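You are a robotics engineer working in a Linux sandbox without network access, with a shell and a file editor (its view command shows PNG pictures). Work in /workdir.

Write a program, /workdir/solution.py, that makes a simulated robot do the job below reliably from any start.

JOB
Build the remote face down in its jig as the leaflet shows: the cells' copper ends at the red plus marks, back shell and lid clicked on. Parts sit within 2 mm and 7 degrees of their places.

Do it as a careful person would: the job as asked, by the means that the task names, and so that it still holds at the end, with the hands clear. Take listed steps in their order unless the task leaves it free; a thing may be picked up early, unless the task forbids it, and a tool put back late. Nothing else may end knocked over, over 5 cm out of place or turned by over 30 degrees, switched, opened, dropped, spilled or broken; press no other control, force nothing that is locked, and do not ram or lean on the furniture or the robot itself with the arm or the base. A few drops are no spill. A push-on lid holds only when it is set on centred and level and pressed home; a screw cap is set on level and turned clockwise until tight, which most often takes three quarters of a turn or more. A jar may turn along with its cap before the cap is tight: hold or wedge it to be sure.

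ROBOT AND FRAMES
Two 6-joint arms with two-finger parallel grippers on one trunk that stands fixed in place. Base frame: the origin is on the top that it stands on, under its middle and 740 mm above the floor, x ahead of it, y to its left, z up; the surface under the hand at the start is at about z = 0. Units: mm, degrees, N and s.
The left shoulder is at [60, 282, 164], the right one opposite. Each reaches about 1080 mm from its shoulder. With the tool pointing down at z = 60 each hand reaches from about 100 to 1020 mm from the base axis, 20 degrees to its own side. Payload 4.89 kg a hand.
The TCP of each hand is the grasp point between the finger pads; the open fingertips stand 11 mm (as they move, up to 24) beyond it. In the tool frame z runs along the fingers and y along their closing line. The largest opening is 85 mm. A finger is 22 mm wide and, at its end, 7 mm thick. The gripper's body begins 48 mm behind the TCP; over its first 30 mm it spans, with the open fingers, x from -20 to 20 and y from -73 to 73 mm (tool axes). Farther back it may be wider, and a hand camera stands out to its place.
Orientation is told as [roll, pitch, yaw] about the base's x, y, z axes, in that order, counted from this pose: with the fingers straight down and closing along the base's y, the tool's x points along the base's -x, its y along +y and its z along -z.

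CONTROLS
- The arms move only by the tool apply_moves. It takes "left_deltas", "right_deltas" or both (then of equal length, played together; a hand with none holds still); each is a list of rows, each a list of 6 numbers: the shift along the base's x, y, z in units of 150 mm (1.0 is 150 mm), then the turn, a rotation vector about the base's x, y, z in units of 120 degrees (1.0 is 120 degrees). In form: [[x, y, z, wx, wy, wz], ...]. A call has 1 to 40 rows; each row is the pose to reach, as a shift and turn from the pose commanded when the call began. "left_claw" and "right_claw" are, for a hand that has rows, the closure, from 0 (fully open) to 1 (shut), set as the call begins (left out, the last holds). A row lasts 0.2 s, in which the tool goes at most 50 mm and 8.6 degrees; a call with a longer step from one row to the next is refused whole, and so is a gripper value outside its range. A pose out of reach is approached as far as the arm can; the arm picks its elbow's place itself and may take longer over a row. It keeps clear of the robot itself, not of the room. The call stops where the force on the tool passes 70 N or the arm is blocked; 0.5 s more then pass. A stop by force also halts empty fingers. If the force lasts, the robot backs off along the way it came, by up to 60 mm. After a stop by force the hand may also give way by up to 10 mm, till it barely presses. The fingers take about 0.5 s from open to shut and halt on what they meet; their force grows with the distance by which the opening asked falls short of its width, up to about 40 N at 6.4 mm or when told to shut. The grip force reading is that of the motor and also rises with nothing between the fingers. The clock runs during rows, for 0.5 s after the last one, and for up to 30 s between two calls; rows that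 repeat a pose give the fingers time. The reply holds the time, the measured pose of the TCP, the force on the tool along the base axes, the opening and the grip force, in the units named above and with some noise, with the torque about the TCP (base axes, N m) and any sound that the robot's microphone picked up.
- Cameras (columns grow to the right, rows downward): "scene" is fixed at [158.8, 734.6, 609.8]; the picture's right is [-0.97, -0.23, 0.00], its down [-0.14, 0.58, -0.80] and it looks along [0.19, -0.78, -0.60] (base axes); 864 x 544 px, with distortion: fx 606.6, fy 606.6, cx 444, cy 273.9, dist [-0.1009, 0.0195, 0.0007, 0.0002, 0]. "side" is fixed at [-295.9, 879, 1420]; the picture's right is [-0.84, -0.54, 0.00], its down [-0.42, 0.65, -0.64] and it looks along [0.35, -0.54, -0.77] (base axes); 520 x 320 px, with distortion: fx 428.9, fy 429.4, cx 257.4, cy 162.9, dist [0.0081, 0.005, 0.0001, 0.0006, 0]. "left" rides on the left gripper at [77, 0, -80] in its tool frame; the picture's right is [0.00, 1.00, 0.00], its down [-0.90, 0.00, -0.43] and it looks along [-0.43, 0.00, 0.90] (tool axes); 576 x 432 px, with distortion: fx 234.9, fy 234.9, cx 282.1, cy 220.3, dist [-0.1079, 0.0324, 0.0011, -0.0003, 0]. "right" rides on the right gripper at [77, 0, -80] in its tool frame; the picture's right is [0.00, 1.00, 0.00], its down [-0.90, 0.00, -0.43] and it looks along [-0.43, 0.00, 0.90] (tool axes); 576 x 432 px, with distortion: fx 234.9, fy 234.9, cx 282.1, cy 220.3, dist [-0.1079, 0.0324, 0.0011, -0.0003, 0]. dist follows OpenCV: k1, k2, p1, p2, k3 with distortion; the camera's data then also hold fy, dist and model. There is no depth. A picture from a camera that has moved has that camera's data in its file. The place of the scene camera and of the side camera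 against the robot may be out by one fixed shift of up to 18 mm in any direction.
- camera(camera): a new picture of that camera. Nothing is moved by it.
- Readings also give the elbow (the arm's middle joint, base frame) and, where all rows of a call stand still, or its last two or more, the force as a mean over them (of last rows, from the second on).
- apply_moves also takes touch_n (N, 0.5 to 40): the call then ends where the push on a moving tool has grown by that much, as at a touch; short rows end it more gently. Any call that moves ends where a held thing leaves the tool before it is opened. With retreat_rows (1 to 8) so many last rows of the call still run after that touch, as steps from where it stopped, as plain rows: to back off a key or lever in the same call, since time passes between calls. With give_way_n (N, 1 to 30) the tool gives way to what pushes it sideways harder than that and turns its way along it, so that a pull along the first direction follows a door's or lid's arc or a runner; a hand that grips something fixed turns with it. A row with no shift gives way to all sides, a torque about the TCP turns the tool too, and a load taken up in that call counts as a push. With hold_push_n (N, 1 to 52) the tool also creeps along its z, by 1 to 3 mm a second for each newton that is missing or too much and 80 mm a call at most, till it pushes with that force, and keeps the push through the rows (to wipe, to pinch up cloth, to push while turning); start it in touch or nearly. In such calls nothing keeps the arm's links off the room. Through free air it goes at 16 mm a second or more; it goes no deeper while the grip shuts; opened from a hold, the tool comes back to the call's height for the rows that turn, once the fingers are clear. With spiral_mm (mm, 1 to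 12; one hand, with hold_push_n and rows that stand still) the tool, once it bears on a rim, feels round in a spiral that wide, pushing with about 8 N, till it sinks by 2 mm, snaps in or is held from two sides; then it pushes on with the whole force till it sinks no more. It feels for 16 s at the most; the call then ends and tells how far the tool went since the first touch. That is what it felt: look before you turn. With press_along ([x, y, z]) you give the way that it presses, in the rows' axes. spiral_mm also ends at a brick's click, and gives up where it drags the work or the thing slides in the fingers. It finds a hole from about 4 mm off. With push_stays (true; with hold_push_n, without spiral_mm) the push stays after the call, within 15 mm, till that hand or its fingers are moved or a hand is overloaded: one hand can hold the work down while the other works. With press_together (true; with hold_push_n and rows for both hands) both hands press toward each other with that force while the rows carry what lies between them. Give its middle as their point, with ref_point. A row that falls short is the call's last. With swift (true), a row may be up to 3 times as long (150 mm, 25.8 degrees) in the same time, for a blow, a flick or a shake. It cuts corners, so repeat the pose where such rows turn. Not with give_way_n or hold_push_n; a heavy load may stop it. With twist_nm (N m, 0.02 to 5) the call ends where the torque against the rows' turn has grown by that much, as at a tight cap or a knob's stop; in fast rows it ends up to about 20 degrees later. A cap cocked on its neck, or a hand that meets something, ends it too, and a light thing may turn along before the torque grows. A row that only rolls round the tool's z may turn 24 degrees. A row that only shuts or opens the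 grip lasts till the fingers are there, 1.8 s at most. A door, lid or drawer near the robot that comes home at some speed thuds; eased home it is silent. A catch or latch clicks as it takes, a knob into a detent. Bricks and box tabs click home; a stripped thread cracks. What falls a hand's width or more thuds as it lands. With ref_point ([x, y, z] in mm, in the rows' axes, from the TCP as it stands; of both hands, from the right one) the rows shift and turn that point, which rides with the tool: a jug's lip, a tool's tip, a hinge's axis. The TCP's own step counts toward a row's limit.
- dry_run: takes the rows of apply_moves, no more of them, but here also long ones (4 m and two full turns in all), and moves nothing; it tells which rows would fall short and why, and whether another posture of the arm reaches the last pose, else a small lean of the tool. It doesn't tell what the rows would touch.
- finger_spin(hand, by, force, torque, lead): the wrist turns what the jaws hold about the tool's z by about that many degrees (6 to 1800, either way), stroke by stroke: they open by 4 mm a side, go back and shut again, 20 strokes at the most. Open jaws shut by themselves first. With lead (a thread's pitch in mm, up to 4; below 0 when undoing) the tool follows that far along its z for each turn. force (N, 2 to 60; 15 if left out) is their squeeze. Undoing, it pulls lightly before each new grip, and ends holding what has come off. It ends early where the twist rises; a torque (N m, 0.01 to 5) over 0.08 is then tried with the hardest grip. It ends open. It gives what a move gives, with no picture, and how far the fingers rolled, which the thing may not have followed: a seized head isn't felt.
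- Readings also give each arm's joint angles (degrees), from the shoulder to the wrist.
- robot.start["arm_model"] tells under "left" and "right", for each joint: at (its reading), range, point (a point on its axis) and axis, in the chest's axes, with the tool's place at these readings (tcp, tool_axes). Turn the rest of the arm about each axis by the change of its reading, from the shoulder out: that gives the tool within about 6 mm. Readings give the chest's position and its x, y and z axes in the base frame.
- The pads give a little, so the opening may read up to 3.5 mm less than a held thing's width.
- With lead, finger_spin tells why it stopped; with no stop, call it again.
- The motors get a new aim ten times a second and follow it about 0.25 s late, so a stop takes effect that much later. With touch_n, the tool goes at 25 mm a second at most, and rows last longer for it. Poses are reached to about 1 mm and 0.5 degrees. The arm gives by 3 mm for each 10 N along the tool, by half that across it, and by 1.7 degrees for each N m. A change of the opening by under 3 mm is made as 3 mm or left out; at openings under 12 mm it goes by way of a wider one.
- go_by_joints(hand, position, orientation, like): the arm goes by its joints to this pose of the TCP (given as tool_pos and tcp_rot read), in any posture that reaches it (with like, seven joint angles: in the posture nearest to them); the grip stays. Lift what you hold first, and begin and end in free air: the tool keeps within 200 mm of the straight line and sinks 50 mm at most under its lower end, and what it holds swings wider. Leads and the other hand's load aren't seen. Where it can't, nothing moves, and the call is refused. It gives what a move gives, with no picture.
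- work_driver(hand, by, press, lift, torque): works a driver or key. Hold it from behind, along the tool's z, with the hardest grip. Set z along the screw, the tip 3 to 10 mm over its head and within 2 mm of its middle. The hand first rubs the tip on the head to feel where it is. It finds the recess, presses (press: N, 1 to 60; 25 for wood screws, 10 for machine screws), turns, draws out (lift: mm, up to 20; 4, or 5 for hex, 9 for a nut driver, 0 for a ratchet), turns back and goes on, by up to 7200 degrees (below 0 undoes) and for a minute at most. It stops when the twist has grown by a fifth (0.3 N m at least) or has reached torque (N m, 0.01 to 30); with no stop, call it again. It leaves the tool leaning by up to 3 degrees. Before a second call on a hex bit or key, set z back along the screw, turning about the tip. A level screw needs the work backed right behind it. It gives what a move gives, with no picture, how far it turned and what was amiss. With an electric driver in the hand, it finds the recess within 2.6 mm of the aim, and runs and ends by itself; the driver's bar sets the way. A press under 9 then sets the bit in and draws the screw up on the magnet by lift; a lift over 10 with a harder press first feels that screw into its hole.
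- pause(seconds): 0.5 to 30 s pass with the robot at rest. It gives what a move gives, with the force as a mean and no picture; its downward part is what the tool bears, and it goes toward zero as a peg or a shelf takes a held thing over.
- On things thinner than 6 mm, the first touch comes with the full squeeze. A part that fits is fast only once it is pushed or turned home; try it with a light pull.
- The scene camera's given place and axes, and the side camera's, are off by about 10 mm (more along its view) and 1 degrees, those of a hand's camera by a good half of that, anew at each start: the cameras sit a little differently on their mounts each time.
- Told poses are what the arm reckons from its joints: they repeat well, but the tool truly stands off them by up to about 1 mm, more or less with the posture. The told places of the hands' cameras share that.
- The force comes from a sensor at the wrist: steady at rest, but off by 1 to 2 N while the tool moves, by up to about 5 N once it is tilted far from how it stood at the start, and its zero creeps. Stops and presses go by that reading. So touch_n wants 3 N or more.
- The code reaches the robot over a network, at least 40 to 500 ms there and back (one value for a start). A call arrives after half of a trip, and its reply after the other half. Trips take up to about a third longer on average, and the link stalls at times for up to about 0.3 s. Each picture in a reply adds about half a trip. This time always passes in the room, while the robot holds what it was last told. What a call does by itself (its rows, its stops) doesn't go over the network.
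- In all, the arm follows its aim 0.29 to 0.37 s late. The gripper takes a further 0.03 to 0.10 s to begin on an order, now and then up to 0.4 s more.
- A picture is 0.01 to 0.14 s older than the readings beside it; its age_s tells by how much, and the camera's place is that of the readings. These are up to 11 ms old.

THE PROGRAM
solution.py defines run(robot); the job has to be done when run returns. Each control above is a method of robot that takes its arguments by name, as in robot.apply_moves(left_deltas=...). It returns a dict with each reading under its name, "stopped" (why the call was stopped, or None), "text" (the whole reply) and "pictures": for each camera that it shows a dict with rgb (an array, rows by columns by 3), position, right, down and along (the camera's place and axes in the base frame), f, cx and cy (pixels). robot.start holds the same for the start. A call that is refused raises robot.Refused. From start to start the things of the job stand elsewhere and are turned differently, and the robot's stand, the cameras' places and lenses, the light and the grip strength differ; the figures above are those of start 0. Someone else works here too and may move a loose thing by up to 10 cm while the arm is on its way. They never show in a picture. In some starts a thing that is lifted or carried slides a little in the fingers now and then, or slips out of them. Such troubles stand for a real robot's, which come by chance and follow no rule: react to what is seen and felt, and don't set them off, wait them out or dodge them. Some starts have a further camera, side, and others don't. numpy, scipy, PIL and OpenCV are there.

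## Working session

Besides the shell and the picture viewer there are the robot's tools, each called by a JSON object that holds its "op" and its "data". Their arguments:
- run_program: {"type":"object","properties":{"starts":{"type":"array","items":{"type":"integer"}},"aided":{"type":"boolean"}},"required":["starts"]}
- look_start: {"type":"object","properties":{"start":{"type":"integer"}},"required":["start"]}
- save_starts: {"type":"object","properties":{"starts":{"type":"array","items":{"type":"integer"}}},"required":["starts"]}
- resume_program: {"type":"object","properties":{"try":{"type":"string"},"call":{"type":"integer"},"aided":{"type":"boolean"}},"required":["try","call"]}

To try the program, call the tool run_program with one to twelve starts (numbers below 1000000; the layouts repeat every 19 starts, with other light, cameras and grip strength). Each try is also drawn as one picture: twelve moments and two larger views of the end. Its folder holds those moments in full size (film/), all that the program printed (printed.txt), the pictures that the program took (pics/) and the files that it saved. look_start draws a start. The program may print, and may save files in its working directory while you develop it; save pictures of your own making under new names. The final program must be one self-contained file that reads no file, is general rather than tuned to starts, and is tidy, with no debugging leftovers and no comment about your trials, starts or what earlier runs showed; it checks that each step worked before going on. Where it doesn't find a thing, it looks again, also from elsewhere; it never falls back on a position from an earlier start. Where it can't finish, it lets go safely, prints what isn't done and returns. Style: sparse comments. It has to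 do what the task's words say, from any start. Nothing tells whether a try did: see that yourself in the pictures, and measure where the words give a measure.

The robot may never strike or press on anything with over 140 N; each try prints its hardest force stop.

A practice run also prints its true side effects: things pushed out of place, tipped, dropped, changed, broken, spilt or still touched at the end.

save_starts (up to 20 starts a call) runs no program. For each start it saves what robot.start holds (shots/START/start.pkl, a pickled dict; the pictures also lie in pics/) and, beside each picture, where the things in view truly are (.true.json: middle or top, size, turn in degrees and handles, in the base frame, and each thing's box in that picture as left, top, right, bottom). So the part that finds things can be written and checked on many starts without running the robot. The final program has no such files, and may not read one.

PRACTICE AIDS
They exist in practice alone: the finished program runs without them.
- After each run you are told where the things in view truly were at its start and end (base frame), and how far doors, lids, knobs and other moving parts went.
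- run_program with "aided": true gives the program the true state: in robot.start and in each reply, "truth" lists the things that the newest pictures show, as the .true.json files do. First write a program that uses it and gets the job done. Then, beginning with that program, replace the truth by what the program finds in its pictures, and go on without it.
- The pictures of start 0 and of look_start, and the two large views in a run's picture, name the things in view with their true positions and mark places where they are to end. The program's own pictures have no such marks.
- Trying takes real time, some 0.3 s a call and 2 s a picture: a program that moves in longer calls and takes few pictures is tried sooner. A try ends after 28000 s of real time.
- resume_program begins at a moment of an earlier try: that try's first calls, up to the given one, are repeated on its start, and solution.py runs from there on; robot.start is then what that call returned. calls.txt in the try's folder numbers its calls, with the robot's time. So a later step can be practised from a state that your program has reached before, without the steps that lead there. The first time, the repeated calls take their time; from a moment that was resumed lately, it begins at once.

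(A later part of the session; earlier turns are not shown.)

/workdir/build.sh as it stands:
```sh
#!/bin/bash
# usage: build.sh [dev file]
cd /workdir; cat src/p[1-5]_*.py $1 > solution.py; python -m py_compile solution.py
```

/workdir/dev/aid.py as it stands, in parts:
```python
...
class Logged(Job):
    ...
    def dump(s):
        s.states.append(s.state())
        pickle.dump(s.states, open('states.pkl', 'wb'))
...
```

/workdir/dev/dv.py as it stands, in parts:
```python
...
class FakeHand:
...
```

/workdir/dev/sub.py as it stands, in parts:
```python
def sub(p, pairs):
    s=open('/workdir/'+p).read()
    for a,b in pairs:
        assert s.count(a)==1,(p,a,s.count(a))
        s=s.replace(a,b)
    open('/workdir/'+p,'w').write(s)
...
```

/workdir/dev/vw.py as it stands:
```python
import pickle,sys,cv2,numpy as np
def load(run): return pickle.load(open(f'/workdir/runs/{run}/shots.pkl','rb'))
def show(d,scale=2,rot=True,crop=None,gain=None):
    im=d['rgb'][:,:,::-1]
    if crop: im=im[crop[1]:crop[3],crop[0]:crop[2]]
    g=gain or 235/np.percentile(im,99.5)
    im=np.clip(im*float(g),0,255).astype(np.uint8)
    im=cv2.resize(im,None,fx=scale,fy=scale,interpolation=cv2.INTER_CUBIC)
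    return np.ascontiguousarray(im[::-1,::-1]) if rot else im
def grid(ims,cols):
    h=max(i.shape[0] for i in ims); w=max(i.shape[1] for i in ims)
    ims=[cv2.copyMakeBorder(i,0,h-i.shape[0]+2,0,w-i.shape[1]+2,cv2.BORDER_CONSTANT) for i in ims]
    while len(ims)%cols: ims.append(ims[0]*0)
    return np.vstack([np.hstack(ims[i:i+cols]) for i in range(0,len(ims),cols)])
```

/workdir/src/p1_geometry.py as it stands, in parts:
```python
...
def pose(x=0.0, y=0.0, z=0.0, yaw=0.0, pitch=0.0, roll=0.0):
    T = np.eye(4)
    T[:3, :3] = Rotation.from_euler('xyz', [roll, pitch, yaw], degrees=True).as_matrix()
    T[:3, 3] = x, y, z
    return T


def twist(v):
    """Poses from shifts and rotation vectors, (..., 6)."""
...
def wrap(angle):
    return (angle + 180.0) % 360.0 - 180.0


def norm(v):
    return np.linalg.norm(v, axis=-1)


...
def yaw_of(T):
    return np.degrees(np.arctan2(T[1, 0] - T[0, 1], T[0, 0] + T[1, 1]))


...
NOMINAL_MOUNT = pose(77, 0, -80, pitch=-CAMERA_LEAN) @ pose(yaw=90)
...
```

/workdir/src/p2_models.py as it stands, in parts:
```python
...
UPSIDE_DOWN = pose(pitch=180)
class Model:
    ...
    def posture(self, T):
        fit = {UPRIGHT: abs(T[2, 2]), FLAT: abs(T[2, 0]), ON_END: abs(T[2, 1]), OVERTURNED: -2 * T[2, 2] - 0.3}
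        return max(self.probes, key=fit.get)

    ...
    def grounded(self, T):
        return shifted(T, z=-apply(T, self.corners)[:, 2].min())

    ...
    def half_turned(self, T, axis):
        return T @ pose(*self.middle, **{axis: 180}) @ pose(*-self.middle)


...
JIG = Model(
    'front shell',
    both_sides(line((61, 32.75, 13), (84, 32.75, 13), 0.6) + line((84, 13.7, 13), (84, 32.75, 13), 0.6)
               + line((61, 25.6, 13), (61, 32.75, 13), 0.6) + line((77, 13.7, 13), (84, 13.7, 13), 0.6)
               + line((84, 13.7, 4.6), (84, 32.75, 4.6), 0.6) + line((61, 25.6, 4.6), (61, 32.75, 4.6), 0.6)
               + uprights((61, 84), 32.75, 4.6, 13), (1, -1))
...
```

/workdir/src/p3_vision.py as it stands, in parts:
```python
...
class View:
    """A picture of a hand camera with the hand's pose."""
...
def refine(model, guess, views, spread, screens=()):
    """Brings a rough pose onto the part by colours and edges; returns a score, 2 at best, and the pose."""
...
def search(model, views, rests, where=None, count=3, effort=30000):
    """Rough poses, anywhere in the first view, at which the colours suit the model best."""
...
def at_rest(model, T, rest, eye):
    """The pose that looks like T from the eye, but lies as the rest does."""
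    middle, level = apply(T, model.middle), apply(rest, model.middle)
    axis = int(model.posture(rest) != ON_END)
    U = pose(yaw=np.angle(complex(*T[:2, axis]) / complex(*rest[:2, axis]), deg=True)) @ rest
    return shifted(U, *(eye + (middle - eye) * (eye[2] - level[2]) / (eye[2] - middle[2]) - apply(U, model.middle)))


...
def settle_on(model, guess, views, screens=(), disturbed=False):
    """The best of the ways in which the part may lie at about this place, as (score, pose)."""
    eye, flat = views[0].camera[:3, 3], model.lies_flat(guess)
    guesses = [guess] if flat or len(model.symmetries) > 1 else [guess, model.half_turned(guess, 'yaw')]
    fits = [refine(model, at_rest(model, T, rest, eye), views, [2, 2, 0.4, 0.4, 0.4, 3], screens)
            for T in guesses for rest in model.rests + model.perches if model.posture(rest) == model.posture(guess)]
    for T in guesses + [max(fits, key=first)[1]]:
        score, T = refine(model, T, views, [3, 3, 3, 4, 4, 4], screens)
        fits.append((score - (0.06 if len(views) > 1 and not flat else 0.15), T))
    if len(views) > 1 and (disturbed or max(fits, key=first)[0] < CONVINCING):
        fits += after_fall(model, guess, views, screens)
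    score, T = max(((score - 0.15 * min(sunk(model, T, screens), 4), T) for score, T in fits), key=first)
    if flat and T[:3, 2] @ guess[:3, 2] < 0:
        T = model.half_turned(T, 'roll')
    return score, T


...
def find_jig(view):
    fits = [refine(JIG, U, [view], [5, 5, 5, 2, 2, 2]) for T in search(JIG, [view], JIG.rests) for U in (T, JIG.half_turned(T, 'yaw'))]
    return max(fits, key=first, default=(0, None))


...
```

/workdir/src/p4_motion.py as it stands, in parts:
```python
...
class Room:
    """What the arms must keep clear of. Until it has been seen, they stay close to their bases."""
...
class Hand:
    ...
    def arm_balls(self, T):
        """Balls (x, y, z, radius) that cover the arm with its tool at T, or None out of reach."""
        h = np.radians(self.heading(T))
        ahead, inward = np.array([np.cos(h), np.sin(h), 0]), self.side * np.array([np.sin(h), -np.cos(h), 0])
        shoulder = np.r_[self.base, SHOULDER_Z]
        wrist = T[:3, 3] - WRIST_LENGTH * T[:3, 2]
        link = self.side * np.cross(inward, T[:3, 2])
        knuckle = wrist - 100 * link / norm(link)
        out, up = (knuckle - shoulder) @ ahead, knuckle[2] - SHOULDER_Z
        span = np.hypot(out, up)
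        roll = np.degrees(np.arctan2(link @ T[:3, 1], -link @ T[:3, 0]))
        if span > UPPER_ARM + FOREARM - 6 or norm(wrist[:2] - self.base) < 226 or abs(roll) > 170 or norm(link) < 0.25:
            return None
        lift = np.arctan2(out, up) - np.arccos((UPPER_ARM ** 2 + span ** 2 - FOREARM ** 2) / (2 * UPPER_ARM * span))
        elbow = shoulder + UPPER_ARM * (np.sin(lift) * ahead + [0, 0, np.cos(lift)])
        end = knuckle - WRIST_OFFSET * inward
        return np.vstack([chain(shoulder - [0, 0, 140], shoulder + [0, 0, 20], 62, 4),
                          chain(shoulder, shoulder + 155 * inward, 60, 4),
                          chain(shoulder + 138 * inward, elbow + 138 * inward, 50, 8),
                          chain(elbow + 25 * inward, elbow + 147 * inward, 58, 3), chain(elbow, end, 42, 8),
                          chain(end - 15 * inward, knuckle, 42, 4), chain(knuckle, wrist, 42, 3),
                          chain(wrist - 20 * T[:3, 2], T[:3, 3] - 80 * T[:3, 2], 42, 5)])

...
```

```bash
cd /workdir; cat dev/dv.py | head -70; cat dev/sub.py; ls runs | tr '\n' ' '; grep -h "calib " runs/0{17,18,19,20,21,22}*/log.txt | head -70
```

```text
"""offline helpers on top of src"""
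import sys,pickle,os
sys.path.insert(0,'/workdir/dev')
for f in ('p1_geometry','p2_models','p3_vision','p4_motion'):
    exec(compile(open(f'/workdir/src/{f}.py').read(),f,'exec'))
from vw import grid
np.set_printoptions(precision=2,suppress=True,linewidth=170)
class FakeHand:
    def __init__(s,name,mount=None): s.name=name; s.mount=NOMINAL_MOUNT.copy() if mount is None else mount
def oldview(s,hands):
    h=hands[s['cam']]; r=s['read']; ro,pi,ya=r[s['cam']+'_tcp_rot']
    h.tool=pose(*r[s['cam']+'_tool_pos'],ya,pi,ro)@DOWN; h.opening=r[s['cam']+'_gripper_width']
    v=View(s,h); v.tag=s['tag']; return v
def overlay(v,items,half=None,size=420,label='',centre=None,edges=True):
    m,T=items[0]; c=v.project(apply(T,m.middle if centre is None else centre))
    if half is None: half=int(np.abs(v.project(apply(T,m.corners))-c).max()*1.15+8)
    k=size/(2*half); M=np.array([[k,0,size/2-k*c[0]],[0,k,size*.4-k*c[1]]])
    im=cv2.warpAffine(v.rgb[:,:,::-1],M,(size,int(size*.8)),flags=cv2.INTER_CUBIC)
    im=np.clip(im*235/max(np.percentile(im,99.5),40),0,255).astype(np.uint8).copy()
    for m,T in items if edges else ():
        if not len(m.edges): continue
        f=v.find_edges(m,T,1.5)
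        for q,w in zip(v.project(apply(T,f[0])),f[3]):
            x,y=np.round(q*k+M[:,2]).astype(int); cv2.circle(im,(x,y),1,(0,255,255) if w>.3 else (255,0,255),-1)
    im=np.ascontiguousarray(im[::-1,::-1]); cv2.putText(im,label,(3,14),0,0.45,(255,255,255),2);cv2.putText(im,label,(3,14),0,0.45,(0,0,0),1)
    return im
def desc(T):
    e=Rotation.from_matrix(T[:3,:3]).as_euler('xyz',degrees=True); return f'{T[0,3]:.2f} {T[1,3]:.2f} {T[2,3]:.2f} r{e[0]:.1f} p{e[1]:.1f} y{e[2]:.1f}'
def loadrun(run):
    D=pickle.load(open(f'/workdir/runs/{run}/shots.pkl','rb')); H={n:FakeHand(n,m) for n,m in D['mounts'].items()}; V=[]
    for s in D['shots']:
        h=H[s['name']]; h.tool=s['tool']; h.opening=s['opening']; v=View(s['picture'],h); v.tag=s['tag']; v.s=s; v.step=s['step']; V.append(v)
    room=Room([np.array([60,420.]),np.array([60,-420.])]); K={}
    if 'state' in D:
        r=D['state']['room']; room.left,room.right,room.front=r[:3]; room.leaflet=np.array(r[3]); room.leaflet_boxes=LEAFLET.boxes
    else:
        for s in D['shots'][::-1]:
            for t in s.get('truth',[]): K[t['name']]=t
        j=K['front shell']['centre']; room.right,room.front,room.leaflet=j[1]-610,j[0]+472,pose(*K['leaflet']['centre'][:2],0,K['leaflet']['yaw'])
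        room.left=j[1]+600; room.leaflet_boxes=LEAFLET.boxes
    for h in H.values(): h.room=room
    return V,D
TRUE={'display':DISPLAY,'orange power button':BUTTON,'key mat':MAT,'red window':WINDOW,'circuit board':BOARD,'back shell':BACK,'contact plate':PLATE,'small black cell':CELL,'battery lid':LID}
def truth(v,name): return [t for t in v.s.get('truth',[]) if name in t['name']]

MODELS=[DISPLAY,BUTTON,MAT,WINDOW,BOARD,BACK,PLATE,CELL,CELL,LID]; NAME={m:n for n,m in TRUE.items()}
def sub(p, pairs):
    s=open('/workdir/'+p).read()
    for a,b in pairs:
        assert s.count(a)==1,(p,a,s.count(a))
        s=s.replace(a,b)
    open('/workdir/'+p,'w').write(s)
def cut(p,a,b):
    s=open('/workdir/'+p).read(); i=s.index(a); return s[i:s.index(b,i)]
002_start10 003_start0 004_start0 005_start0 006_start0 007_start0 008_start12 008_start18 008_start3 008_start9 009_start0 009_start7 010_start0 011_start0 011_start10 011_start13 011_start7 012_start7 013_start12 013_start9 014_start0 014_start1 014_start12 014_start14 014_start16 014_start18 014_start2 014_start3 014_start4 014_start5 014_start8 014_start9 015_start12 015_start14 015_start16 015_start2 015_start8 015_start9 017_start19 017_start20 017_start22 017_start23 017_start24 017_start25 017_start26 017_start29 018_start0 019_start0 020_start22 020_start28 020_start29 020_start30 020_start31 020_start32 020_start34 020_start36 022_start38 022_start40 022_start47 022_start49 022_start50 022_start51 022_start53 022_start55 [14] calib right <278.2 -44.5 0.1 r-0.0 p0.0 y-90.0> 0.84 [1.13 3.02 2.48 0.28 0.87 0.04]
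[39] calib left <277.7 -44.9 -0.3 r-0.1 p0.0 y-90.0> 0.67 [ 1.71 -0.68 11.59  0.55 -0.06  0.04]
[14] calib right <277.6 -44.9 -0.6 r-0.1 p-0.1 y-90.2> 0.74 [ 4.14  0.59  4.24 -0.54  0.09 -0.13]
[39] calib left <277.7 -44.8 -1.0 r-0.1 p-0.1 y-90.0> 0.65 [ 2.84  2.01 -0.15  0.28 -0.77  0.04]
[14] calib right <278.1 55.0 0.1 r-0.0 p-0.0 y-90.0> 0.84 [ 1.47 -1.48  4.87  0.29 -0.33  0.08]
[39] calib left <277.9 54.6 -0.5 r-0.1 p0.1 y-89.9> 0.79 [-2.59  1.26  0.2   0.21 -0.44 -0.18]
[14] calib right <278.1 -44.7 -0.1 r-0.1 p-0.0 y-90.0> 0.74 [-3.73  1.93 -3.93  0.19  0.12 -0.51]
[39] calib left <277.7 -45.2 0.5 r-0.1 p0.0 y-90.2> 0.78 [-2.42  5.25  5.85  0.56 -0.1  -0.27]
[14] calib right <278.1 55.8 0.3 r-0.0 p0.1 y-89.9> 0.75 [0.35 0.44 8.11 0.54 0.45 0.23]
[39] calib left <278.1 55.1 -0.2 r-0.1 p0.0 y-89.9> 0.77 [ 2.55  7.49 -7.25  0.02  0.53 -0.33]
[14] calib right <227.0 -45.3 -0.7 r-0.1 p-0.1 y-90.3> 0.72 [ 7.08  2.75 -0.9   0.33 -0.43  0.49]
[39] calib left <228.2 -44.5 -0.3 r-0.1 p0.1 y-90.3> 0.79 [-4.22 -5.62 -9.53  0.34 -0.29  0.05]
[14] calib right <277.8 -45.0 -0.3 r-0.1 p-0.1 y-90.0> 0.80 [ 3.65 -0.23 12.61 -0.04  0.79  0.4 ]
[39] calib left <278.3 -44.9 -0.4 r-0.0 p0.1 y-90.0> 0.80 [ 3.73 -7.48 -6.2   0.43  0.45 -0.37]
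[32] calib right <277.7 -45.0 -0.4 r-0.1 p-0.0 y-90.2> 0.70 [ 0.81 -1.43 13.7   0.77 -0.15 -0.03]
[57] calib left <278.0 -44.6 -0.3 r-0.1 p0.0 y-89.9> 0.80 [ 1.48  7.36 11.2   0.08  0.57  0.15]
[14] calib right <278.0 55.0 0.2 r-0.0 p-0.1 y-90.2> 0.85 [ 2.03 -1.47  4.84  0.33 -0.54  0.23]
[39] calib left <277.7 54.6 -0.6 r-0.1 p0.0 y-90.2> 0.78 [-1.89  1.31  0.17  0.22 -0.68  0.03]
[14] calib right <278.2 -45.1 0.1 r0.0 p-0.0 y-90.0> 0.84 [3.92 1.61 1.9  0.45 0.21 0.01]
[39] calib left <278.0 -44.7 -0.2 r-0.0 p-0.0 y-90.1> 0.68 [-9.28  1.33 -1.03  0.1   0.42  0.21]
[32] calib right <277.5 -45.0 -0.3 r-0.1 p-0.1 y-90.0> 0.72 [ 0.5  -1.45 13.7   0.71 -0.08 -0.2 ]
[57] calib left <277.8 -44.8 -0.1 r-0.1 p-0.0 y-89.9> 0.78 [ 1.58  7.34 11.16  0.07  0.48  0.1 ]
[14] calib right <278.0 5.0 -0.0 r-0.1 p-0.1 y-90.3> 0.81 [ 7.24 -2.95 10.05  0.39 -0.66  0.61]
[39] calib left <278.6 5.7 0.0 r-0.0 p0.1 y-89.9> 0.72 [ 7.29  2.13 -5.8  -0.31  0.1   0.69]
[14] calib right <278.1 -95.0 0.1 r-0.1 p0.0 y-90.0> 0.75 [-0.13  2.85 -1.4  -0.    0.19 -0.14]
[39] calib left <277.8 -95.1 -0.2 r-0.0 p-0.1 y-90.2> 0.66 [-2.61  0.35  7.09  0.39  0.37  0.02]
[14] calib right <228.0 5.1 0.0 r-0.1 p0.0 y-90.3> 0.82 [-1.15 -3.37 -3.37 -0.16 -0.18  0.54]
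[39] calib left <227.7 5.2 0.0 r-0.1 p0.1 y-90.2> 0.74 [-0.36  1.36  7.64 -0.45  0.31  0.48]
[14] calib right <228.2 -44.8 0.6 r-0.1 p-0.0 y-90.3> 0.80 [ 2.56 -6.04 -1.22 -0.35 -0.29  0.05]
[39] calib left <227.0 -44.6 -0.2 r-0.1 p-0.1 y-89.8> 0.76 [-3.25  0.18 -5.47  0.37 -0.11  0.21]
[14] calib right <277.9 -44.6 -0.2 r-0.1 p0.0 y-90.0> 0.72 [ -1.57  -5.11 -13.24  -0.29   0.18  -0.05]
[39] calib left <278.0 -45.3 0.1 r-0.1 p-0.1 y-90.2> 0.79 [ 0.02 -1.04 -2.19  0.21  0.12 -0.16]
[14] calib right <277.8 -45.1 -0.2 r-0.1 p-0.0 y-90.0> 0.74 [  0.42   1.8  -10.07   0.18   0.48   0.18]
[39] calib left <278.1 -44.9 -0.4 r-0.1 p0.0 y-90.3> 0.77 [-5.41  0.46 -8.49 -0.4   0.13  0.08]
[14] calib right <277.8 -44.9 0.0 r-0.0 p-0.1 y-90.3> 0.81 [-1.53 -1.34  5.62  0.59 -0.46 -0.02]
[39] calib left <277.5 -44.9 -0.2 r-0.1 p0.0 y-90.0> 0.74 [-4.11  2.4  -9.04  0.19 -0.21  0.22]
[14] calib right <277.9 -44.9 -0.2 r-0.1 p-0.1 y-90.1> 0.76 [-0.39 -0.26 10.99  0.18 -0.11  0.04]
[39] calib left <277.9 -44.8 -0.4 r-0.1 p-0.0 y-90.2> 0.82 [-2.55  2.49 -8.85  0.1  -0.29 -0.36]
[14] calib right <278.3 -95.3 -0.1 r-0.0 p-0.0 y-89.9> 0.83 [-1.28  3.09  6.76  0.15  0.7   0.02]
[39] calib left <277.8 -94.8 -0.3 r-0.0 p0.0 y-90.0> 0.83 [ 3.53  2.51  6.08  0.05  0.38 -0.02]
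[14] calib right <228.2 6.0 0.5 r-0.0 p0.1 y-90.2> 0.81 [ 0.98 -0.2  -6.85  0.02 -0.34 -0.04]
[39] calib left <227.9 5.3 -0.2 r-0.0 p0.0 y-90.3> 0.78 [  1.59   7.6  -13.38  -0.17  -0.58  -0.25]
[14] calib right <228.3 -44.1 0.2 r-0.0 p0.0 y-90.4> 0.72 [ 2.81  2.23 -9.54  0.19  0.03  0.02]
[39] calib left <228.0 -45.0 -0.2 r-0.1 p0.0 y-90.1> 0.74 [ 0.88  1.11 -5.01  0.2   0.11 -0.06]
[14] calib right <277.8 -44.7 -0.1 r-0.0 p-0.0 y-90.0> 0.81 [ 6.87 -0.03 -0.64 -0.16 -0.6   0.12]
[39] calib left <278.2 -44.9 -0.0 r-0.0 p0.0 y-90.1> 0.81 [0.65 1.16 9.31 0.06 0.17 0.45]grep: runs/021*/log.txt: No such file or directory
```

```bash
cd /workdir; cat runs/022_start49/log.txt | head -30; ls dev; df -h /workdir | tail -1; du -sh runs
```

```text
[8] overview 1.72 <284.4 -0.1 16.0 r0.8 p0.3 y-90.3>
[14] close [1.67 1.83 0.94] <282.5 -1.1 16.9 r0.5 p-0.1 y-90.3> <271.8 5.2 17.2 r0.1 p-0.7 y-90.2> <275.5 -2.2 12.3 r-1.3 p-3.7 y-85.2>
[17] overview 1.75 <284.0 -1.3 16.8 r0.1 p-0.1 y-90.2>
[23] close [1.67 1.15 0.97] <282.6 -1.0 17.0 r0.6 p-0.1 y-90.2> <269.5 4.7 16.2 r4.1 p0.2 y-92.3> <276.4 -2.3 9.5 r5.5 p-4.6 y-85.6>
[26] overview 0.88 <291.9 13.8 -1.0 r1.6 p1.3 y-93.2>
Traceback (most recent call last):
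  File "solution.py", line 1865, in run
    else: globals().get('experiment', lambda j: j.run())(job)
          ~~~~~~~~~~~~~~~~~~~~~~~~~~~~~~~~~~~~~~~~~~~~~~^^^^^
  File "solution.py", line 1894, in experiment
    job.survey()
    ~~~~~~~~~~^^
  File "solution.py", line 1273, in survey
    self.calibrate()
    ~~~~~~~~~~~~~~^^
  File "solution.py", line 1313, in calibrate
    raise Stuck('the jig was not found')
<run_path>.Stuck: the jig was not found
XL.pkl
aid.py
ba.py
back.pkl
bench.py
dv.py
e1.py
e2.py
e3.py
e4.py
e5.py
geo0.py
jig.pkl
jig2.pkl
ld.py
lg.sh
lib0.py
m_back.py
m_jig.py
mkb.py
mock.py
mon.sh
res.py
sh.py
sub.py
sv.py
t1.py
t10.py
t11.py
t12.py
t13.py
t14.py
t15.py
t16.py
t17.py
t18.py
t19.py
t2.py
t20.py
t21.py
t22.py
t23.py
t24.py
t25.py
t26.py
t27.py
t28.py
t29.py
t3.py
t30.py
t31.py
t32.py
t33.py
t34.py
t35.py
t36.py
t37.py
t38.py
t39.py
t4.py
t40.py
t41.py
t5.py
t6.py
t7.py
t8.py
t9.py
tr.sh
vw.py
x1.py
x2.py
x3.py
x4.py
x5.py
x6.py
x7.py
/dev/vda        252G  6.4G   75G   8% /
4.7G	runs
```

```bash
cd /workdir/dev; cat > t42.py <<'E'
"""calibration robustness: all calib views, with the nominal mount disturbed"""
from dv import *
import glob,time,sys
runs=sorted(os.path.basename(os.path.dirname(p)) for p in glob.glob('/workdir/runs/0[12]*/shots.pkl') if os.path.basename(os.path.dirname(p))>='014')
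if not os.path.exists('/workdir/tmp/calib.pkl'):
    out=[]
    for r in runs:
        D=pickle.load(open(f'/workdir/runs/{r}/shots.pkl','rb')); S=D['shots']
        keep=[s for i,s in enumerate(S) if s['tag']=='calib' or s['tag']=='low' and i+1<len(S) and S[i+1]['tag']=='calib']
        if keep: out.append((r,[{k:s[k] for k in ('picture','name','tool','opening','tag')} for s in keep],D['mounts'],D['jig']))
    pickle.dump(out,open('/workdir/tmp/calib.pkl','wb'))
out=pickle.load(open('/workdir/tmp/calib.pkl','rb'))
rng=np.random.default_rng(int(os.environ.get('SEED',0)))
lo,hi=map(int,os.environ.get('R','0,99').split(','))
for r,S,M,J in out[lo:hi]:
    room=Room([np.array([60,420.]),np.array([60,-420.])]); room.front=700; room.leaflet=pose(2000)
    for name in ('right','left'):
        true=M[name]; 
        if name not in J and r!='022_start49': continue
        off=rng.normal(size=3); off=off/norm(off)*[12,12,24]; rot=rng.normal(size=3)*.6
        h=FakeHand(name,NOMINAL_MOUNT.copy() if name not in J else true@twist(np.r_[off,rot])); h.room=room
        res=[]; t=time.time()
        for s in S:
            if s['name']!=name: continue
            h.tool=s['tool']; h.opening=s['opening']; v=View(s['picture'],h); sc,T=find_jig(v)
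            res.append(f"{sc:.2f}"+('' if T is not None and abs(wrap(yaw_of(T)+90))<2.5 else '!'))
        print(r,name,off.round(0),*res,f'{(time.time()-t)/max(1,len(res)):.1f}s',flush=True)
E
export OMP_NUM_THREADS=1; (R=0,12 python t42.py > /tmp/a1 2>&1 &  R=28,99 python t42.py > /tmp/a2 2>&1; wait); cat /tmp/a1 /tmp/a2
```

```text
014_start18 right [ 2. -2. 23.] 1.60 0.89 0.78! 1.39! 0.7s
014_start18 left [  9.   6. -10.] 1.79 1.68 1.68 1.82 0.6s
015_start12 right [-11.  -1. -11.] 1.36 1.59 1.68 1.61 0.6s
015_start12 left [ 4. 11. -3.] 1.68 1.59 1.72 1.73 0.7s
015_start14 right [  9.   1. -15.] 1.55 1.62 1.72 1.73 0.8s
015_start14 left [-12.  -2.  -4.] 1.75 1.50 1.81 1.87 0.6s
015_start16 right [-8. -2. 18.] 1.61 0.84! 0.96! 1.72 0.6s
015_start16 left [10.  6.  4.] 1.76 1.64 1.80 1.83 0.6s
015_start2 right [10.  7.  4.] 1.56 1.68 1.78 1.74 0.7s
015_start2 left [-11.   3.   7.] 1.73 1.67 1.80 1.82 0.7s
015_start8 right [-2. -7. 19.] 1.64 1.71 1.11! 1.79 0.6s
015_start8 left [9. 7. 7.] 1.55 1.52 1.61 1.64 0.6s
015_start9 right [ 6. -3. 20.] 1.58 0.91! 0.81! 1.77 0.6s
015_start9 left [ 0. 12.  2.] 1.70 1.39 1.77 1.83 0.7s
017_start19 right [-10.   5.   9.] 1.70 1.67 1.86 1.78 0.6s
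017_start19 left [-2. 11. -6.] 1.53 1.43 1.62 1.61 0.6s
017_start20 right [  1.  -5. -22.] 1.19 1.63 1.77 1.68 0.7s
017_start20 left [-1. -9. 15.] 1.49 1.53 1.60 0.81! 0.6s
017_start22 right [-11.   2.  -6.] 1.73 1.69 1.84 1.83 0.7s
017_start22 left [ 5. -5. 19.] 1.76 1.62 1.78 0.74! 0.7s
017_start23 right [8. 9. 2.] 1.51 1.52 1.78 1.69 0.6s
017_start23 left [-11.   2.  -9.] 1.74 1.56 1.81 1.84 1.0s
017_start24 right [ 3. 12. -0.] 1.56 1.52 1.73 1.70 0.8s
017_start24 left [-11.   5.   3.] 1.68 1.44 1.72 1.79 0.8s
022_start51 right [ 2. -2. 23.] 1.67 0.92! 0.78! 1.79 0.7s
022_start51 left [  9.   6. -10.] 1.74 1.38 1.77 1.82 0.6s
022_start53 right [-11.  -1. -11.] 1.52 1.58 1.75 1.68 0.6s
022_start53 left [ 4. 11. -3.] 1.64 1.48 1.77 1.71 0.6s
022_start55 right [  9.   1. -15.] 1.71 1.67 1.81 1.76 0.6s
022_start55 left [-12.  -2.  -4.] 1.72 1.66 1.78 1.82 0.6s
```

```bash
cd /workdir/dev; python - <<'E'
from sub import *
sub('src/p3_vision.py',[("""    fits = [refine(JIG, U, [view], [5, 5, 5, 2, 2, 2]) for T in search(JIG, [view], JIG.rests) for U in (T, JIG.half_turned(T, 'yaw'))]
    return max(fits, key=first, default=(0, None))
""","""    \"\"\"The best fit of the jig; till the camera's mount is known, the jig may seem higher or lower than it is.\"\"\"
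    rough = [T for z in (-20, -10, 0, 10, 20) for T in search(JIG, [view], [pose(z=z)], count=1, effort=15000)]
    fits = [refine(JIG, U, [view], [5, 5, 5, 2, 2, 2]) for T in rough for U in (T, JIG.half_turned(T, 'yaw'))]
    return max(fits, key=first, default=(0, None))
"""),
("""    fits = [refine(model, at_rest(model, T, rest, eye), views, [2, 2, 0.4, 0.4, 0.4, 3], screens)
            for T in guesses for rest in model.rests + model.perches if model.posture(rest) == model.posture(guess)]
""","""    rests = [rest for rest in model.rests + model.perches if model.posture(rest) == model.posture(guess)] or [model.grounded(UPSIDE_DOWN)]
    fits = [refine(model, at_rest(model, T, rest, eye), views, [2, 2, 0.4, 0.4, 0.4, 3], screens) for T in guesses for rest in rests]
""")])
E
export OMP_NUM_THREADS=1; (R=0,16 python t42.py > /tmp/a1 2>&1 &  R=16,99 python t42.py > /tmp/a2 2>&1; wait); cat /tmp/a1 /tmp/a2; python -c "
import pickle;print([o[0] for o in pickle.load(open('/workdir/tmp/calib.pkl','rb'))])"; ls ../runs/022_start49
```

```text
014_start18 right [ 2. -2. 23.] 1.60 1.49 1.76 1.72 1.6s
014_start18 left [  9.   6. -10.] 1.79 1.68 1.68 1.82 1.8s
015_start12 right [-11.  -1. -11.] 1.36 1.59 1.68 1.61 1.6s
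015_start12 left [ 4. 11. -3.] 1.68 1.59 1.72 1.73 1.7s
015_start14 right [  9.   1. -15.] 1.56 1.62 1.72 1.73 1.7s
015_start14 left [-12.  -2.  -4.] 1.75 1.50 1.81 1.87 1.7s
015_start16 right [-8. -2. 18.] 1.62 1.50 1.79 1.72 1.5s
015_start16 left [10.  6.  4.] 1.78 1.64 1.80 1.83 1.5s
015_start2 right [10.  7.  4.] 1.56 1.68 1.78 1.74 1.6s
015_start2 left [-11.   3.   7.] 1.73 1.67 1.80 1.82 1.6s
015_start8 right [-2. -7. 19.] 1.65 1.71 1.82 1.80 1.6s
015_start8 left [9. 7. 7.] 1.56 1.52 1.61 1.64 1.4s
015_start9 right [ 6. -3. 20.] 1.64 1.69 1.82 1.77 1.4s
015_start9 left [ 0. 12.  2.] 1.70 1.39 1.77 1.83 1.4s
017_start19 right [-10.   5.   9.] 1.70 1.67 1.86 1.78 1.5s
017_start19 left [-2. 11. -6.] 1.53 1.43 1.63 1.61 1.3s
017_start20 right [  1.  -5. -22.] 1.59 1.63 1.77 1.69 1.3s
017_start20 left [-1. -9. 15.] 1.49 1.53 1.61 1.61 1.3s
017_start22 right [-11.   2.  -6.] 1.73 1.69 1.84 1.83 1.4s
017_start22 left [ 5. -5. 19.] 1.76 1.62 1.78 1.80 1.3s
017_start23 right [8. 9. 2.] 1.51 1.52 1.78 1.69 1.1s
017_start23 left [-11.   2.  -9.] 1.74 1.56 1.81 1.84 1.3s
017_start24 right [ 3. 12. -0.] 1.56 1.52 1.73 1.70 1.2s
017_start24 left [-11.   5.   3.] 1.68 1.44 1.72 1.80 1.4s
017_start25 right [  2.  -2. -23.] 1.58 1.54 1.72 1.69 1.5s
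017_start25 left [ -4.   1. -23.] 1.78 1.62 1.80 1.86 1.5s
017_start26 right [  3.  -1. -23.] 1.65 1.69 1.77 1.72 1.7s
017_start26 left [-3. -1. 23.] 1.72 1.62 1.75 1.77 1.6s
017_start29 right [ 9.  5. 12.] 1.53 1.59 1.69 1.66 1.46 1.60 1.68 1.65 1.26 1.59 1.68 1.67 1.5s
017_start29 left [  5.  -1. -22.] 1.71 1.60 1.78 1.82 1.5s
020_start22 right [ -2. -10.  12.] 1.73 1.71 1.84 1.84 1.3s
020_start22 left [-4. 11.  6.] 1.72 1.59 1.79 1.81 1.2s
020_start28 right [ 2. -2. 23.] 1.77 1.72 1.84 1.82 1.6s
020_start28 left [  9.   6. -10.] 1.51 1.48 1.63 1.66 1.8s
020_start29 right [-11.  -1. -11.] 1.50 1.60 1.74 1.66 1.48 1.61 1.73 1.65 1.24 1.59 1.72 1.64 1.6s
020_start29 left [ 4. 11. -3.] 1.70 1.48 1.77 1.82 1.3s
020_start30 right [  9.   1. -15.] 1.66 1.67 1.78 1.81 1.6s
020_start30 left [-12.  -2.  -4.] 1.65 1.56 1.74 1.76 1.7s
020_start31 right [-8. -2. 18.] 1.48 1.56 1.76 1.69 1.8s
020_start31 left [10.  6.  4.] 1.66 1.57 1.64 1.62 1.6s
020_start32 right [10.  7.  4.] 1.69 1.65 1.83 1.80 1.5s
020_start32 left [-11.   3.   7.] 1.74 1.57 1.70 1.77 1.5s
020_start34 right [-2. -7. 19.] 1.75 1.68 1.83 1.79 1.4s
020_start34 left [9. 7. 7.] 1.69 1.59 1.74 1.76 1.4s
020_start36 right [ 6. -3. 20.] 1.44 1.59 1.70 1.64 1.4s
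020_start36 left [ 0. 12.  2.] 1.72 1.48 1.80 1.79 1.3s
022_start38 right [-10.   5.   9.] 1.47 1.56 1.74 1.66 1.3s
022_start38 left [-2. 11. -6.] 1.67 1.45 1.75 1.79 1.2s
022_start40 right [  1.  -5. -22.] 1.73 1.71 1.84 1.80 1.3s
022_start40 left [-1. -9. 15.] 1.71 1.58 1.77 1.80 1.3s
022_start47 right [-11.   2.  -6.] 1.63 1.65 1.78 1.72 1.2s
022_start47 left [ 5. -5. 19.] 1.77 1.52 1.83 1.85 1.2s
022_start49 right [8. 9. 2.] 1.72 1.67 1.83 1.80 1.75 1.67 1.83 1.77 1.4s
022_start49 left [-11.   2.  -9.] 0.0s
022_start50 right [ 3. 12. -0.] 1.70 1.59 1.84 1.79 1.4s
022_start50 left [-11.   5.   3.] 1.74 1.62 1.78 1.81 1.4s
022_start51 right [  2.  -2. -23.] 1.67 1.63 1.82 1.79 1.5s
022_start51 left [ -4.   1. -23.] 1.75 1.51 1.78 1.84 1.5s
022_start53 right [  3.  -1. -23.] 1.52 1.58 1.75 1.76 1.5s
022_start53 left [-3. -1. 23.] 1.64 1.58 1.71 1.72 1.5s
022_start55 right [ 9.  5. 12.] 1.71 1.68 1.81 1.79 1.5s
022_start55 left [  5.  -1. -22.] 1.72 1.66 1.78 1.81 1.5s
['014_start18', '015_start12', '015_start14', '015_start16', '015_start2', '015_start8', '015_start9', '017_start19', '017_start20', '017_start22', '017_start23', '017_start24', '017_start25', '017_start26', '017_start29', '020_start22', '020_start28', '020_start29', '020_start30', '020_start31', '020_start32', '020_start34', '020_start36', '022_start38', '022_start40', '022_start47', '022_start49', '022_start50', '022_start51', '022_start53', '022_start55']
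calls.txt
film
film.png
log.txt
pics
printed.txt
shots.pkl
solution.py
times.txt
```

```bash
cd /workdir; grep -n -B14 -A6 "blocked" runs/022_start40/log.txt | cut -c1-220; cat dev/x7.py; grep -n "room" runs/022_start40/log.txt
```

```text
43-[75]   true underside circuit board [341.0, 215.0, 19.0] -86.00 0
44-[75] flipped [([434.0, 102.0, 5.0], -86.0, 180)]
45-[75] == flip 5
46-[76] chose left 50.40 0.00 put
47-[79]   true aside [341.0, 215.0, 19.0] -86.00 0
48-[79] seen 1.86 <409.6 -362.5 11.6 r-0.1 p-0.6 y161.3>
49-[79] part <409.6 -362.5 11.7 r-0.1 p-0.5 y161.2> 1
50-[80] chose left 50.40 0.00 put
51-[82]   true hover [341.0, 215.0, 19.0] -86.00 0
52-[82] seen 1.67 <410.6 -362.5 12.3 r-1.5 p0.2 y161.3>
53-[82] joint 1.70 1.67
54-[82] part <409.8 -362.6 11.8 r-0.0 p-0.7 y161.4> 2
55-[83] chose left 50.40 0.00 turn over
56-[86] grip [ -87.07   -0.04   81.94    0.19 -179.85   -0.51] 50.40 30.0 [-1.  -0.3  1. ]
57:[90] STOP stopped in row 5 (left hand): the arm was blocked (forearm on something outside); the commanded pose is now the measured one
58-[90] KEY the left forearm leant on something, up to 75 N 
59-[90] KEY hardest press of base, trunk or arm so far 74 N
60-[90] KEY stops so far 1
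61:[90] TROUBLE stopped in row 5 (left hand): the arm was blocked (forearm on something outside); the commanded pose is now the measured one
62-[91] KEY hardest press of base, trunk or arm so far 74 N
63-[91] KEY stops so far 1
64-[92] KEY hardest press of base, trunk or arm so far 74 N
65-[92] KEY stops so far 1
66-[92] == end (wall 670s, robot 202s)

# practice only: turn parts upside down first
PICS = [[602.5, 381.3, 331.0], [573.6, 303.4, 266.1]]
def flip(job, step):
    grip, T, views = job.examine(step); M = step.model; U = T @ pose(z=M.high[2]) @ UPSIDE_DOWN
    real = job.options
    def options(st, V):
        for hand, g in itertools.product((job.left, job.right), turning_grips(M)):
            take = U @ g.tool
            if g.cost < 400 and g.width < 65 and hand.clearance(take, g.width + 14, hand.other.rest) > 0:
                yield g.cost + abs(hand.wrist_turn(take)) + 200 * (hand is not job.hand), hand, g, U, take, take
    job.options = options; hand0 = job.hand
    try: grip, _ = job.choose(step, T)
    finally: del job.options
    hand = job.hand; take = U @ grip.tool
    hand.travel(shifted(take, z=30), grip.width + 12); hand.feel(shifted(take, z=-1), 5, opening=grip.width + 7)
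    if not job.close_on(M, T): raise Stuck('practice flip missed')
    del job.places[step]
    hand.move(hand.raised(hand.tool), 8); job.turn_over(step)
    P = job.places[step]; job.places[step] = M.grounded(P @ UPSIDE_DOWN)
    for yaw in (0, 80 * hand.side):
        hand.travel(hand.looking_at(P[:3, 3] * [1, 1, 0], 140, yaw, 0), FULL_OPENING); job.look('underside ' + M.name)
        note('flipped', [(t['centre'], t['yaw'], t['tilt']) for t in job.link.readings.get('truth', []) if t['name'] == TRUE[M.name]])
def experiment(job):
    p = job.link.readings['left_tool_pos']; which = [i for i, q in enumerate(PICS) if norm(np.subtract(p, q)) < 0.5]
    job.survey()
    for k in ([(0, 2), (4, 5)][which[0]] if which else (1, 9)):
        note('== flip', k)
        try: flip(job, STEPS[k])
        except Stuck as e:
            note('TROUBLE', e); job.hand.load = None; job.hand.open_to(job.hand.opening + 6); job.hand.move(shifted(job.hand.tool, z=50))
    if not which:
        job.survey = lambda: None; job.run()
7:[54] room <579.6 5.2 0.0 r0.0 p0.0 y-92.3> 564.64 -652.90 748.38
```

```bash
cd /workdir; tail -25 runs/022_start40/calls.txt | cut -c1-260; echo; grep -n -B12 -A8 "no free way" runs/022_start47/log.txt | cut -c1-200 | head -60
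```

```text
68 145.1 s apply_moves
69 147.1 s apply_moves
70 149.2 s apply_moves
71 151.3 s apply_moves
72 155.8 s apply_moves
73 156.1 s camera
74 160.8 s apply_moves
75 161.1 s camera
76 162.2 s dry_run
77 162.6 s dry_run
78 166.6 s apply_moves
79 166.8 s camera
80 169.5 s dry_run
81 172.7 s apply_moves
82 173.0 s camera
83 177.7 s dry_run
84 180.0 s apply_moves
85 183.3 s apply_moves
86 184.8 s apply_moves
87 186.6 s apply_moves
88 189.6 s dry_run
89 195.4 s apply_moves
90 198.0 s apply_moves
91 200.2 s apply_moves
92 202.1 s apply_moves

31-[59] seen 1.84 <244.4 379.4 17.5 r1.5 p-2.9 y77.8>
32-[59] part <246.1 378.5 20.8 r-0.1 p-0.1 y77.6> 1
33-[60] chose right 28 0.00 put
34-[62]   true hover [219.0, 239.0, 19.0] -101.00 0
35-[62] seen 1.70 <245.8 378.8 19.3 r2.1 p-0.5 y80.0>
36-[62] joint 1.71 1.69
37-[62] part <245.8 378.5 20.0 r-0.1 p-0.1 y78.5> 2
38-[63] chose right 12.80 0.00 turn over
39-[66] grip [  23.56   -0.04   39.84 -155.98    0.07   89.71] 12.90 29.9 [ 1.  -0.8  0.7]
40-[70] turning <435.0 -90.0 30.4 r0.0 p80.0 y120.0> <448.5 -113.4 32.7 r109.6 p-0.4 y-150.3>
41-[74]   true underside power button [219.0, 239.0, 19.0] -101.00 0
42-[74] flipped [([443.0, -137.0, 4.0], 154.0, 0)]
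43:[74] TROUBLE the right arm has no free way
44-[76] == flip 9
45-[77] chose right 50.20 0.00 put
46-[80]   true aside [219.0, 239.0, 19.0] -101.00 0
47-[80] seen 1.86 <503.7 -424.0 3.1 r-0.1 p0.1 y-21.9>
48-[80] part <503.7 -424.1 3.3 r-0.1 p0.2 y-21.9> 1
49-[81] chose right 50.20 0.00 put
50-[83]   true hover [219.0, 239.0, 19.0] -101.00 0
51-[83] seen 1.81 <503.2 -423.9 3.4 r-0.0 p0.2 y-21.9>
```

```bash
cd /workdir; ls runs/022_start40/film runs/022_start40/pics | tail -40; cat runs/022_start40/printed.txt | tail -5
```

```text
022_right.json
022_right.png
025_right.json
025_right.png
029_right.json
029_right.png
032_right.json
032_right.png
036_right.json
036_right.png
041_left.json
041_left.png
044_left.json
044_left.png
046_left.json
046_left.png
049_left.json
049_left.png
053_left.json
053_left.png
056_left.json
056_left.png
060_left.json
060_left.png
063_left.json
063_left.png
067_left.json
067_left.png
072_left.json
072_left.png
076_left.json
076_left.png
092_left.json
092_left.png
094_left.json
094_left.png
099_left.json
099_left.png
102_left.json
102_left.png
```

View /workdir/runs/022_start40/film.png

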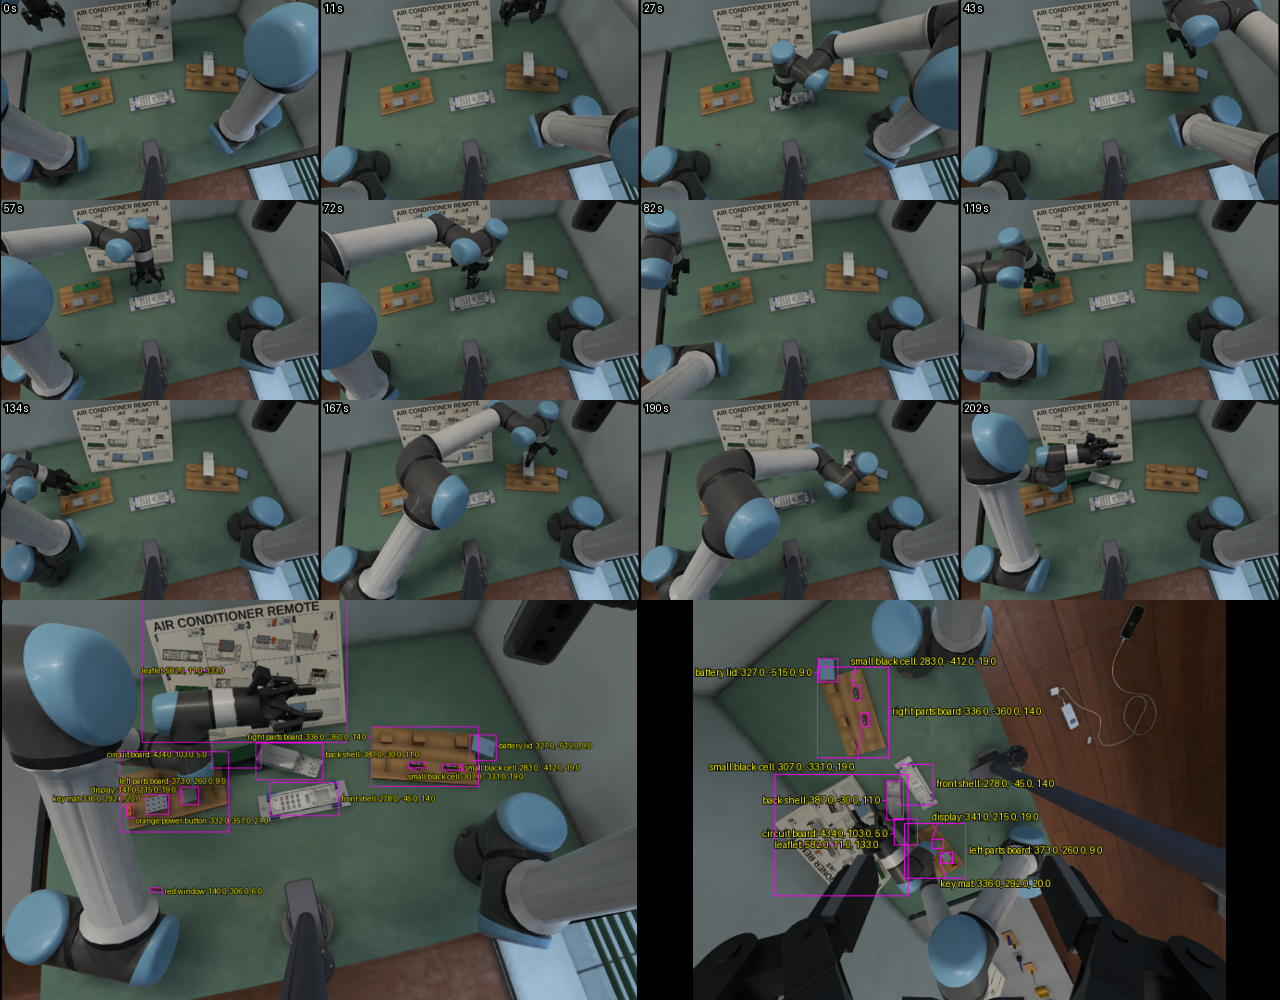

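```bash
cd /workdir; sed -i 's/or norm(link) < 0.25:/or norm(link) < 0.55:/' src/p4_motion.py; cat dev/t40.py; ./build.sh; OMP_NUM_THREADS=1 python dev/t40.py 2>&1 | tail -20
```

```text
import sys; sys.argv=['x','1','0',sys.argv[1]]
src=open('dev/mock.py').read().split('t=time.time(); job.run()')[0]
exec(src); survey(); np.set_printoptions(precision=0,suppress=True)
job.stands=[(np.array([[-70, 70, -70, 70, 0, STANDS_Z]]), pose(*T[:2, 3])) for T in job.places.values() if T[2, 3] > 10]
def put(h,T):
    job.link.readings[h.name+'_tool_pos']=T[:3,3].tolist(); job.link.readings[h.name+'_tcp_rot']=Rotation.from_matrix((T@DOWN)[:3,:3]).as_euler('xyz',degrees=True).tolist()
print(sys.argv[3],job.jig[job.left][:2,3],job.room.leaflet[:2,3],round(yaw_of(job.room.leaflet)))
for k in (1,9):
  job.placed=STEPS[:k]; M=STEPS[k].model
  for h in (job.left,job.right):
    job.hand=h; put(h.other,h.other.rest); T=M.grounded(pose(380,30,0,20)@UPSIDE_DOWN)
    g=min(turning_grips(M),key=lambda g:g.cost+abs(h.wrist_turn(T@g.tool))); h.grip=g; put(h,T@g.tool); job.link.readings[h.name+'_gripper_width']=g.width; h.load=M,inv(g.tool)
    t=time.time(); P=job.turning_poses(); r=[h.route(shifted(U,z=12)) for U in P[:12]]
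    print(' ',M.name,h.name,len(P),[(*map(int,U[:3,3]),round(split_turn(U)[0]),x and len(x)) for U,x in zip(P[:3],r)],sum(x is not None for x in r),'low',P and apply(P[0]@h.load[1],M.corners)[:,2].min().round(),'tilt',P and tilt_of(P[0]@h.load[1]).round(),f'{time.time()-t:.1f}s'); h.load=None
for h in (job.left,job.right):
    G=job.meeting_pose(h); T=G@inv(end_grips(WINDOW)[0].tool); grip=max((g for g in STEPS[3].grips if not g.cost and g.use==PUT), key=lambda g: -(T @ g.tool)[0, 0])
    put(h,G); print('  meet',round(h.clearance(G,22,h.other.rest)),[round(h.other.clearance(backed(T@grip.tool,d)@pose(yaw=r*h.other.side),20)) for d,r in((110,0),(40,45),(16,0))],end='')
print()
Traceback (most recent call last):
  File "/workdir/dev/t40.py", line 1, in <module>
    import sys; sys.argv=['x','1','0',sys.argv[1]]
                                      ~~~~~~~~^^^
IndexError: list index out of range
```

```bash
cd /workdir; grep -n "== red window" -A150 runs/022_start47/log.txt | grep -v "seen\|joint\|true" | cut -c1-170 | head -110
```

```text
118:[171] == red window (wall 913s, robot 290s)
119-[172] chose right 22.00 0 hand over
122-[175] part <305.5 396.8 2.3 r-91.9 p-89.9 y6.8> 1
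123-[176] chose right 22.00 0 hand over
127-[178] part <305.5 396.7 2.2 r-67.9 p-89.9 y-17.3> 2
128-[178] TROUBLE something is in the way of the fingers
130-[182] chose right 22.00 0 hand over
133-[185] part <305.9 396.7 2.2 r69.4 p-89.9 y-155.6> 1
134-[186] chose right 22.00 0 hand over
138-[188] part <305.5 396.7 2.0 r49.8 p-89.8 y-136.0> 2
139-[188] TROUBLE something is in the way of the fingers
141-[192] chose right 0.00 0.00 drag
144-[195] part <305.8 396.3 2.3 r2.1 p89.9 y96.2> 1
145-[196] chose right 0.00 0.00 drag
149-[198] part <305.4 396.5 2.0 r-27.6 p-89.9 y-58.0> 2
150-[199] chose right 0.00 0.00 drag
154-[201] part <305.5 396.6 2.1 r-20.5 p-89.9 y-64.7> 3
155-[201] drag <-31.8 31.8 0.0 r0.0 p0.0 y0.0>
156-[204] dragged [ 0.28 -0.01  3.8  -0.1  -0.1   0.  ]
157-[208] chose right 22.00 0 hand over
160-[211] part <282.1 420.3 2.2 r45.3 p-89.9 y-130.0> 1
161-[212] chose right 22.00 0 hand over
165-[214] part <281.8 420.2 1.8 r14.8 p-89.9 y-100.4> 2
166-[217] grip [-0.17  0.46  0.17 -0.1  -0.2  -0.07] 22.10 20.5 [ 0.6 -1.   5.5]
167-[219] held [ 0.01  0.29  0.38  0.05 -1.2  -0.43] 0.57 22.10
168-[220] STOP stopped in row 7 (right hand): the held thing left the tool; the commanded pose is now the measured one
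169-[220] TROUBLE stopped in row 7 (right hand): the held thing left the tool; the commanded pose is now the measured one
171-[224] chose right 22.00 0 hand over
174-[227] part <339.6 358.9 0.0 r-0.1 p-0.0 y126.1> 1
175-[228] chose right 4.60 0.00 put
179-[230] part <344.0 352.5 9.6 r-2.5 p90.0 y124.6> 2
180-[231] chose right 22.00 0 hand over
184-[233] part <343.8 352.6 9.8 r61.6 p90.0 y-171.7> 3
185-[233] TROUBLE something is in the way of the fingers
187-[237] chose right 22.00 0 hand over
190-[240] part <344.7 353.0 11.5 r-96.6 p87.1 y29.3> 1
191-[241] chose right 22.00 0 hand over
195-[243] part <343.8 353.0 9.6 r23.1 p90.0 y149.9> 2
196-[243] TROUBLE something is in the way of the fingers
198-[247] chose right 0.00 0.00 drag
201-[250] part <341.8 355.6 2.3 r13.3 p89.9 y139.6> 1
202-[251] chose right 0.00 0.00 drag
206-[253] part <343.8 352.9 9.1 r20.5 p90.0 y146.5> 2
207-[254] chose right 0.00 0.00 drag
211-[256] part <343.8 353.1 8.9 r44.2 p90.0 y171.0> 3
212-[256] drag <41.6 -17.2 0.0 r0.0 p0.0 y0.0>
213-[259] dragged [ 0.09 -0.14 12.5   0.   -0.1  -0.  ]
214-[263] chose right 22.00 0 hand over
217-[266] part <375.3 348.7 13.0 r-0.0 p0.0 y-38.7> 1
218-[267] chose right 4.60 0.00 put
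222-[269] part <360.2 352.0 1.7 r-141.6 p89.9 y178.9> 2
223-[270] chose right 22.00 0 hand over
227-[272] part <360.3 352.1 1.8 r-49.5 p89.9 y-88.7> 3
228-[272] TROUBLE something is in the way of the fingers
230-[276] chose right 22.00 0 hand over
233-[279] part <359.4 351.4 2.4 r-57.0 p90.0 y-95.6> 1
234-[280] chose right 22.00 0 hand over
238-[282] part <360.7 351.4 -0.4 r3.0 p78.7 y-36.0> 2
239-[282] TROUBLE something is in the way of the fingers
241-[286] chose right 0.00 0.00 drag
244-[289] part <361.0 351.9 2.2 r18.2 p89.9 y-21.3> 1
245-[290] chose right 0.00 0.00 drag
249-[292] part <360.7 352.3 1.0 r37.5 p90.0 y-2.1> 2
250-[292] drag <17.2 -41.6 0.0 r0.0 p0.0 y0.0>
251-[295] dragged [-0.25 -0.14  0.1  -0.   -0.1   0.  ]
252-[299] chose right 22.00 0 hand over
255-[302] part <375.8 310.6 2.3 r-55.9 p89.9 y-93.5> 1
256-[303] chose right 22.00 0 hand over
260-[305] part <376.1 310.9 1.9 r-21.4 p89.9 y-59.3> 2
261-[308] grip [-0.32 -0.59  0.5  -0.    0.2   0.3 ] 22.10 19.6 [-0.3 -1.1  6.5]
262-[310] held [ 0.09 -0.15 -0.11  0.02 -0.35 -0.25] 0.66 22.10
264-[312] held [-0.46 -0.39 -0.05 -0.14  0.5   0.3 ] 0.68 22.10
267-[317] offered [ 0.45 -0.98 -1.3  -0.45 -0.63 -0.29] 0.78
268-[320] grip [ 0.05  0.24  0.04 -0.07 -0.09 -0.04] 4.50 50.7 [ 0.2 -0.9  0.6]
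```

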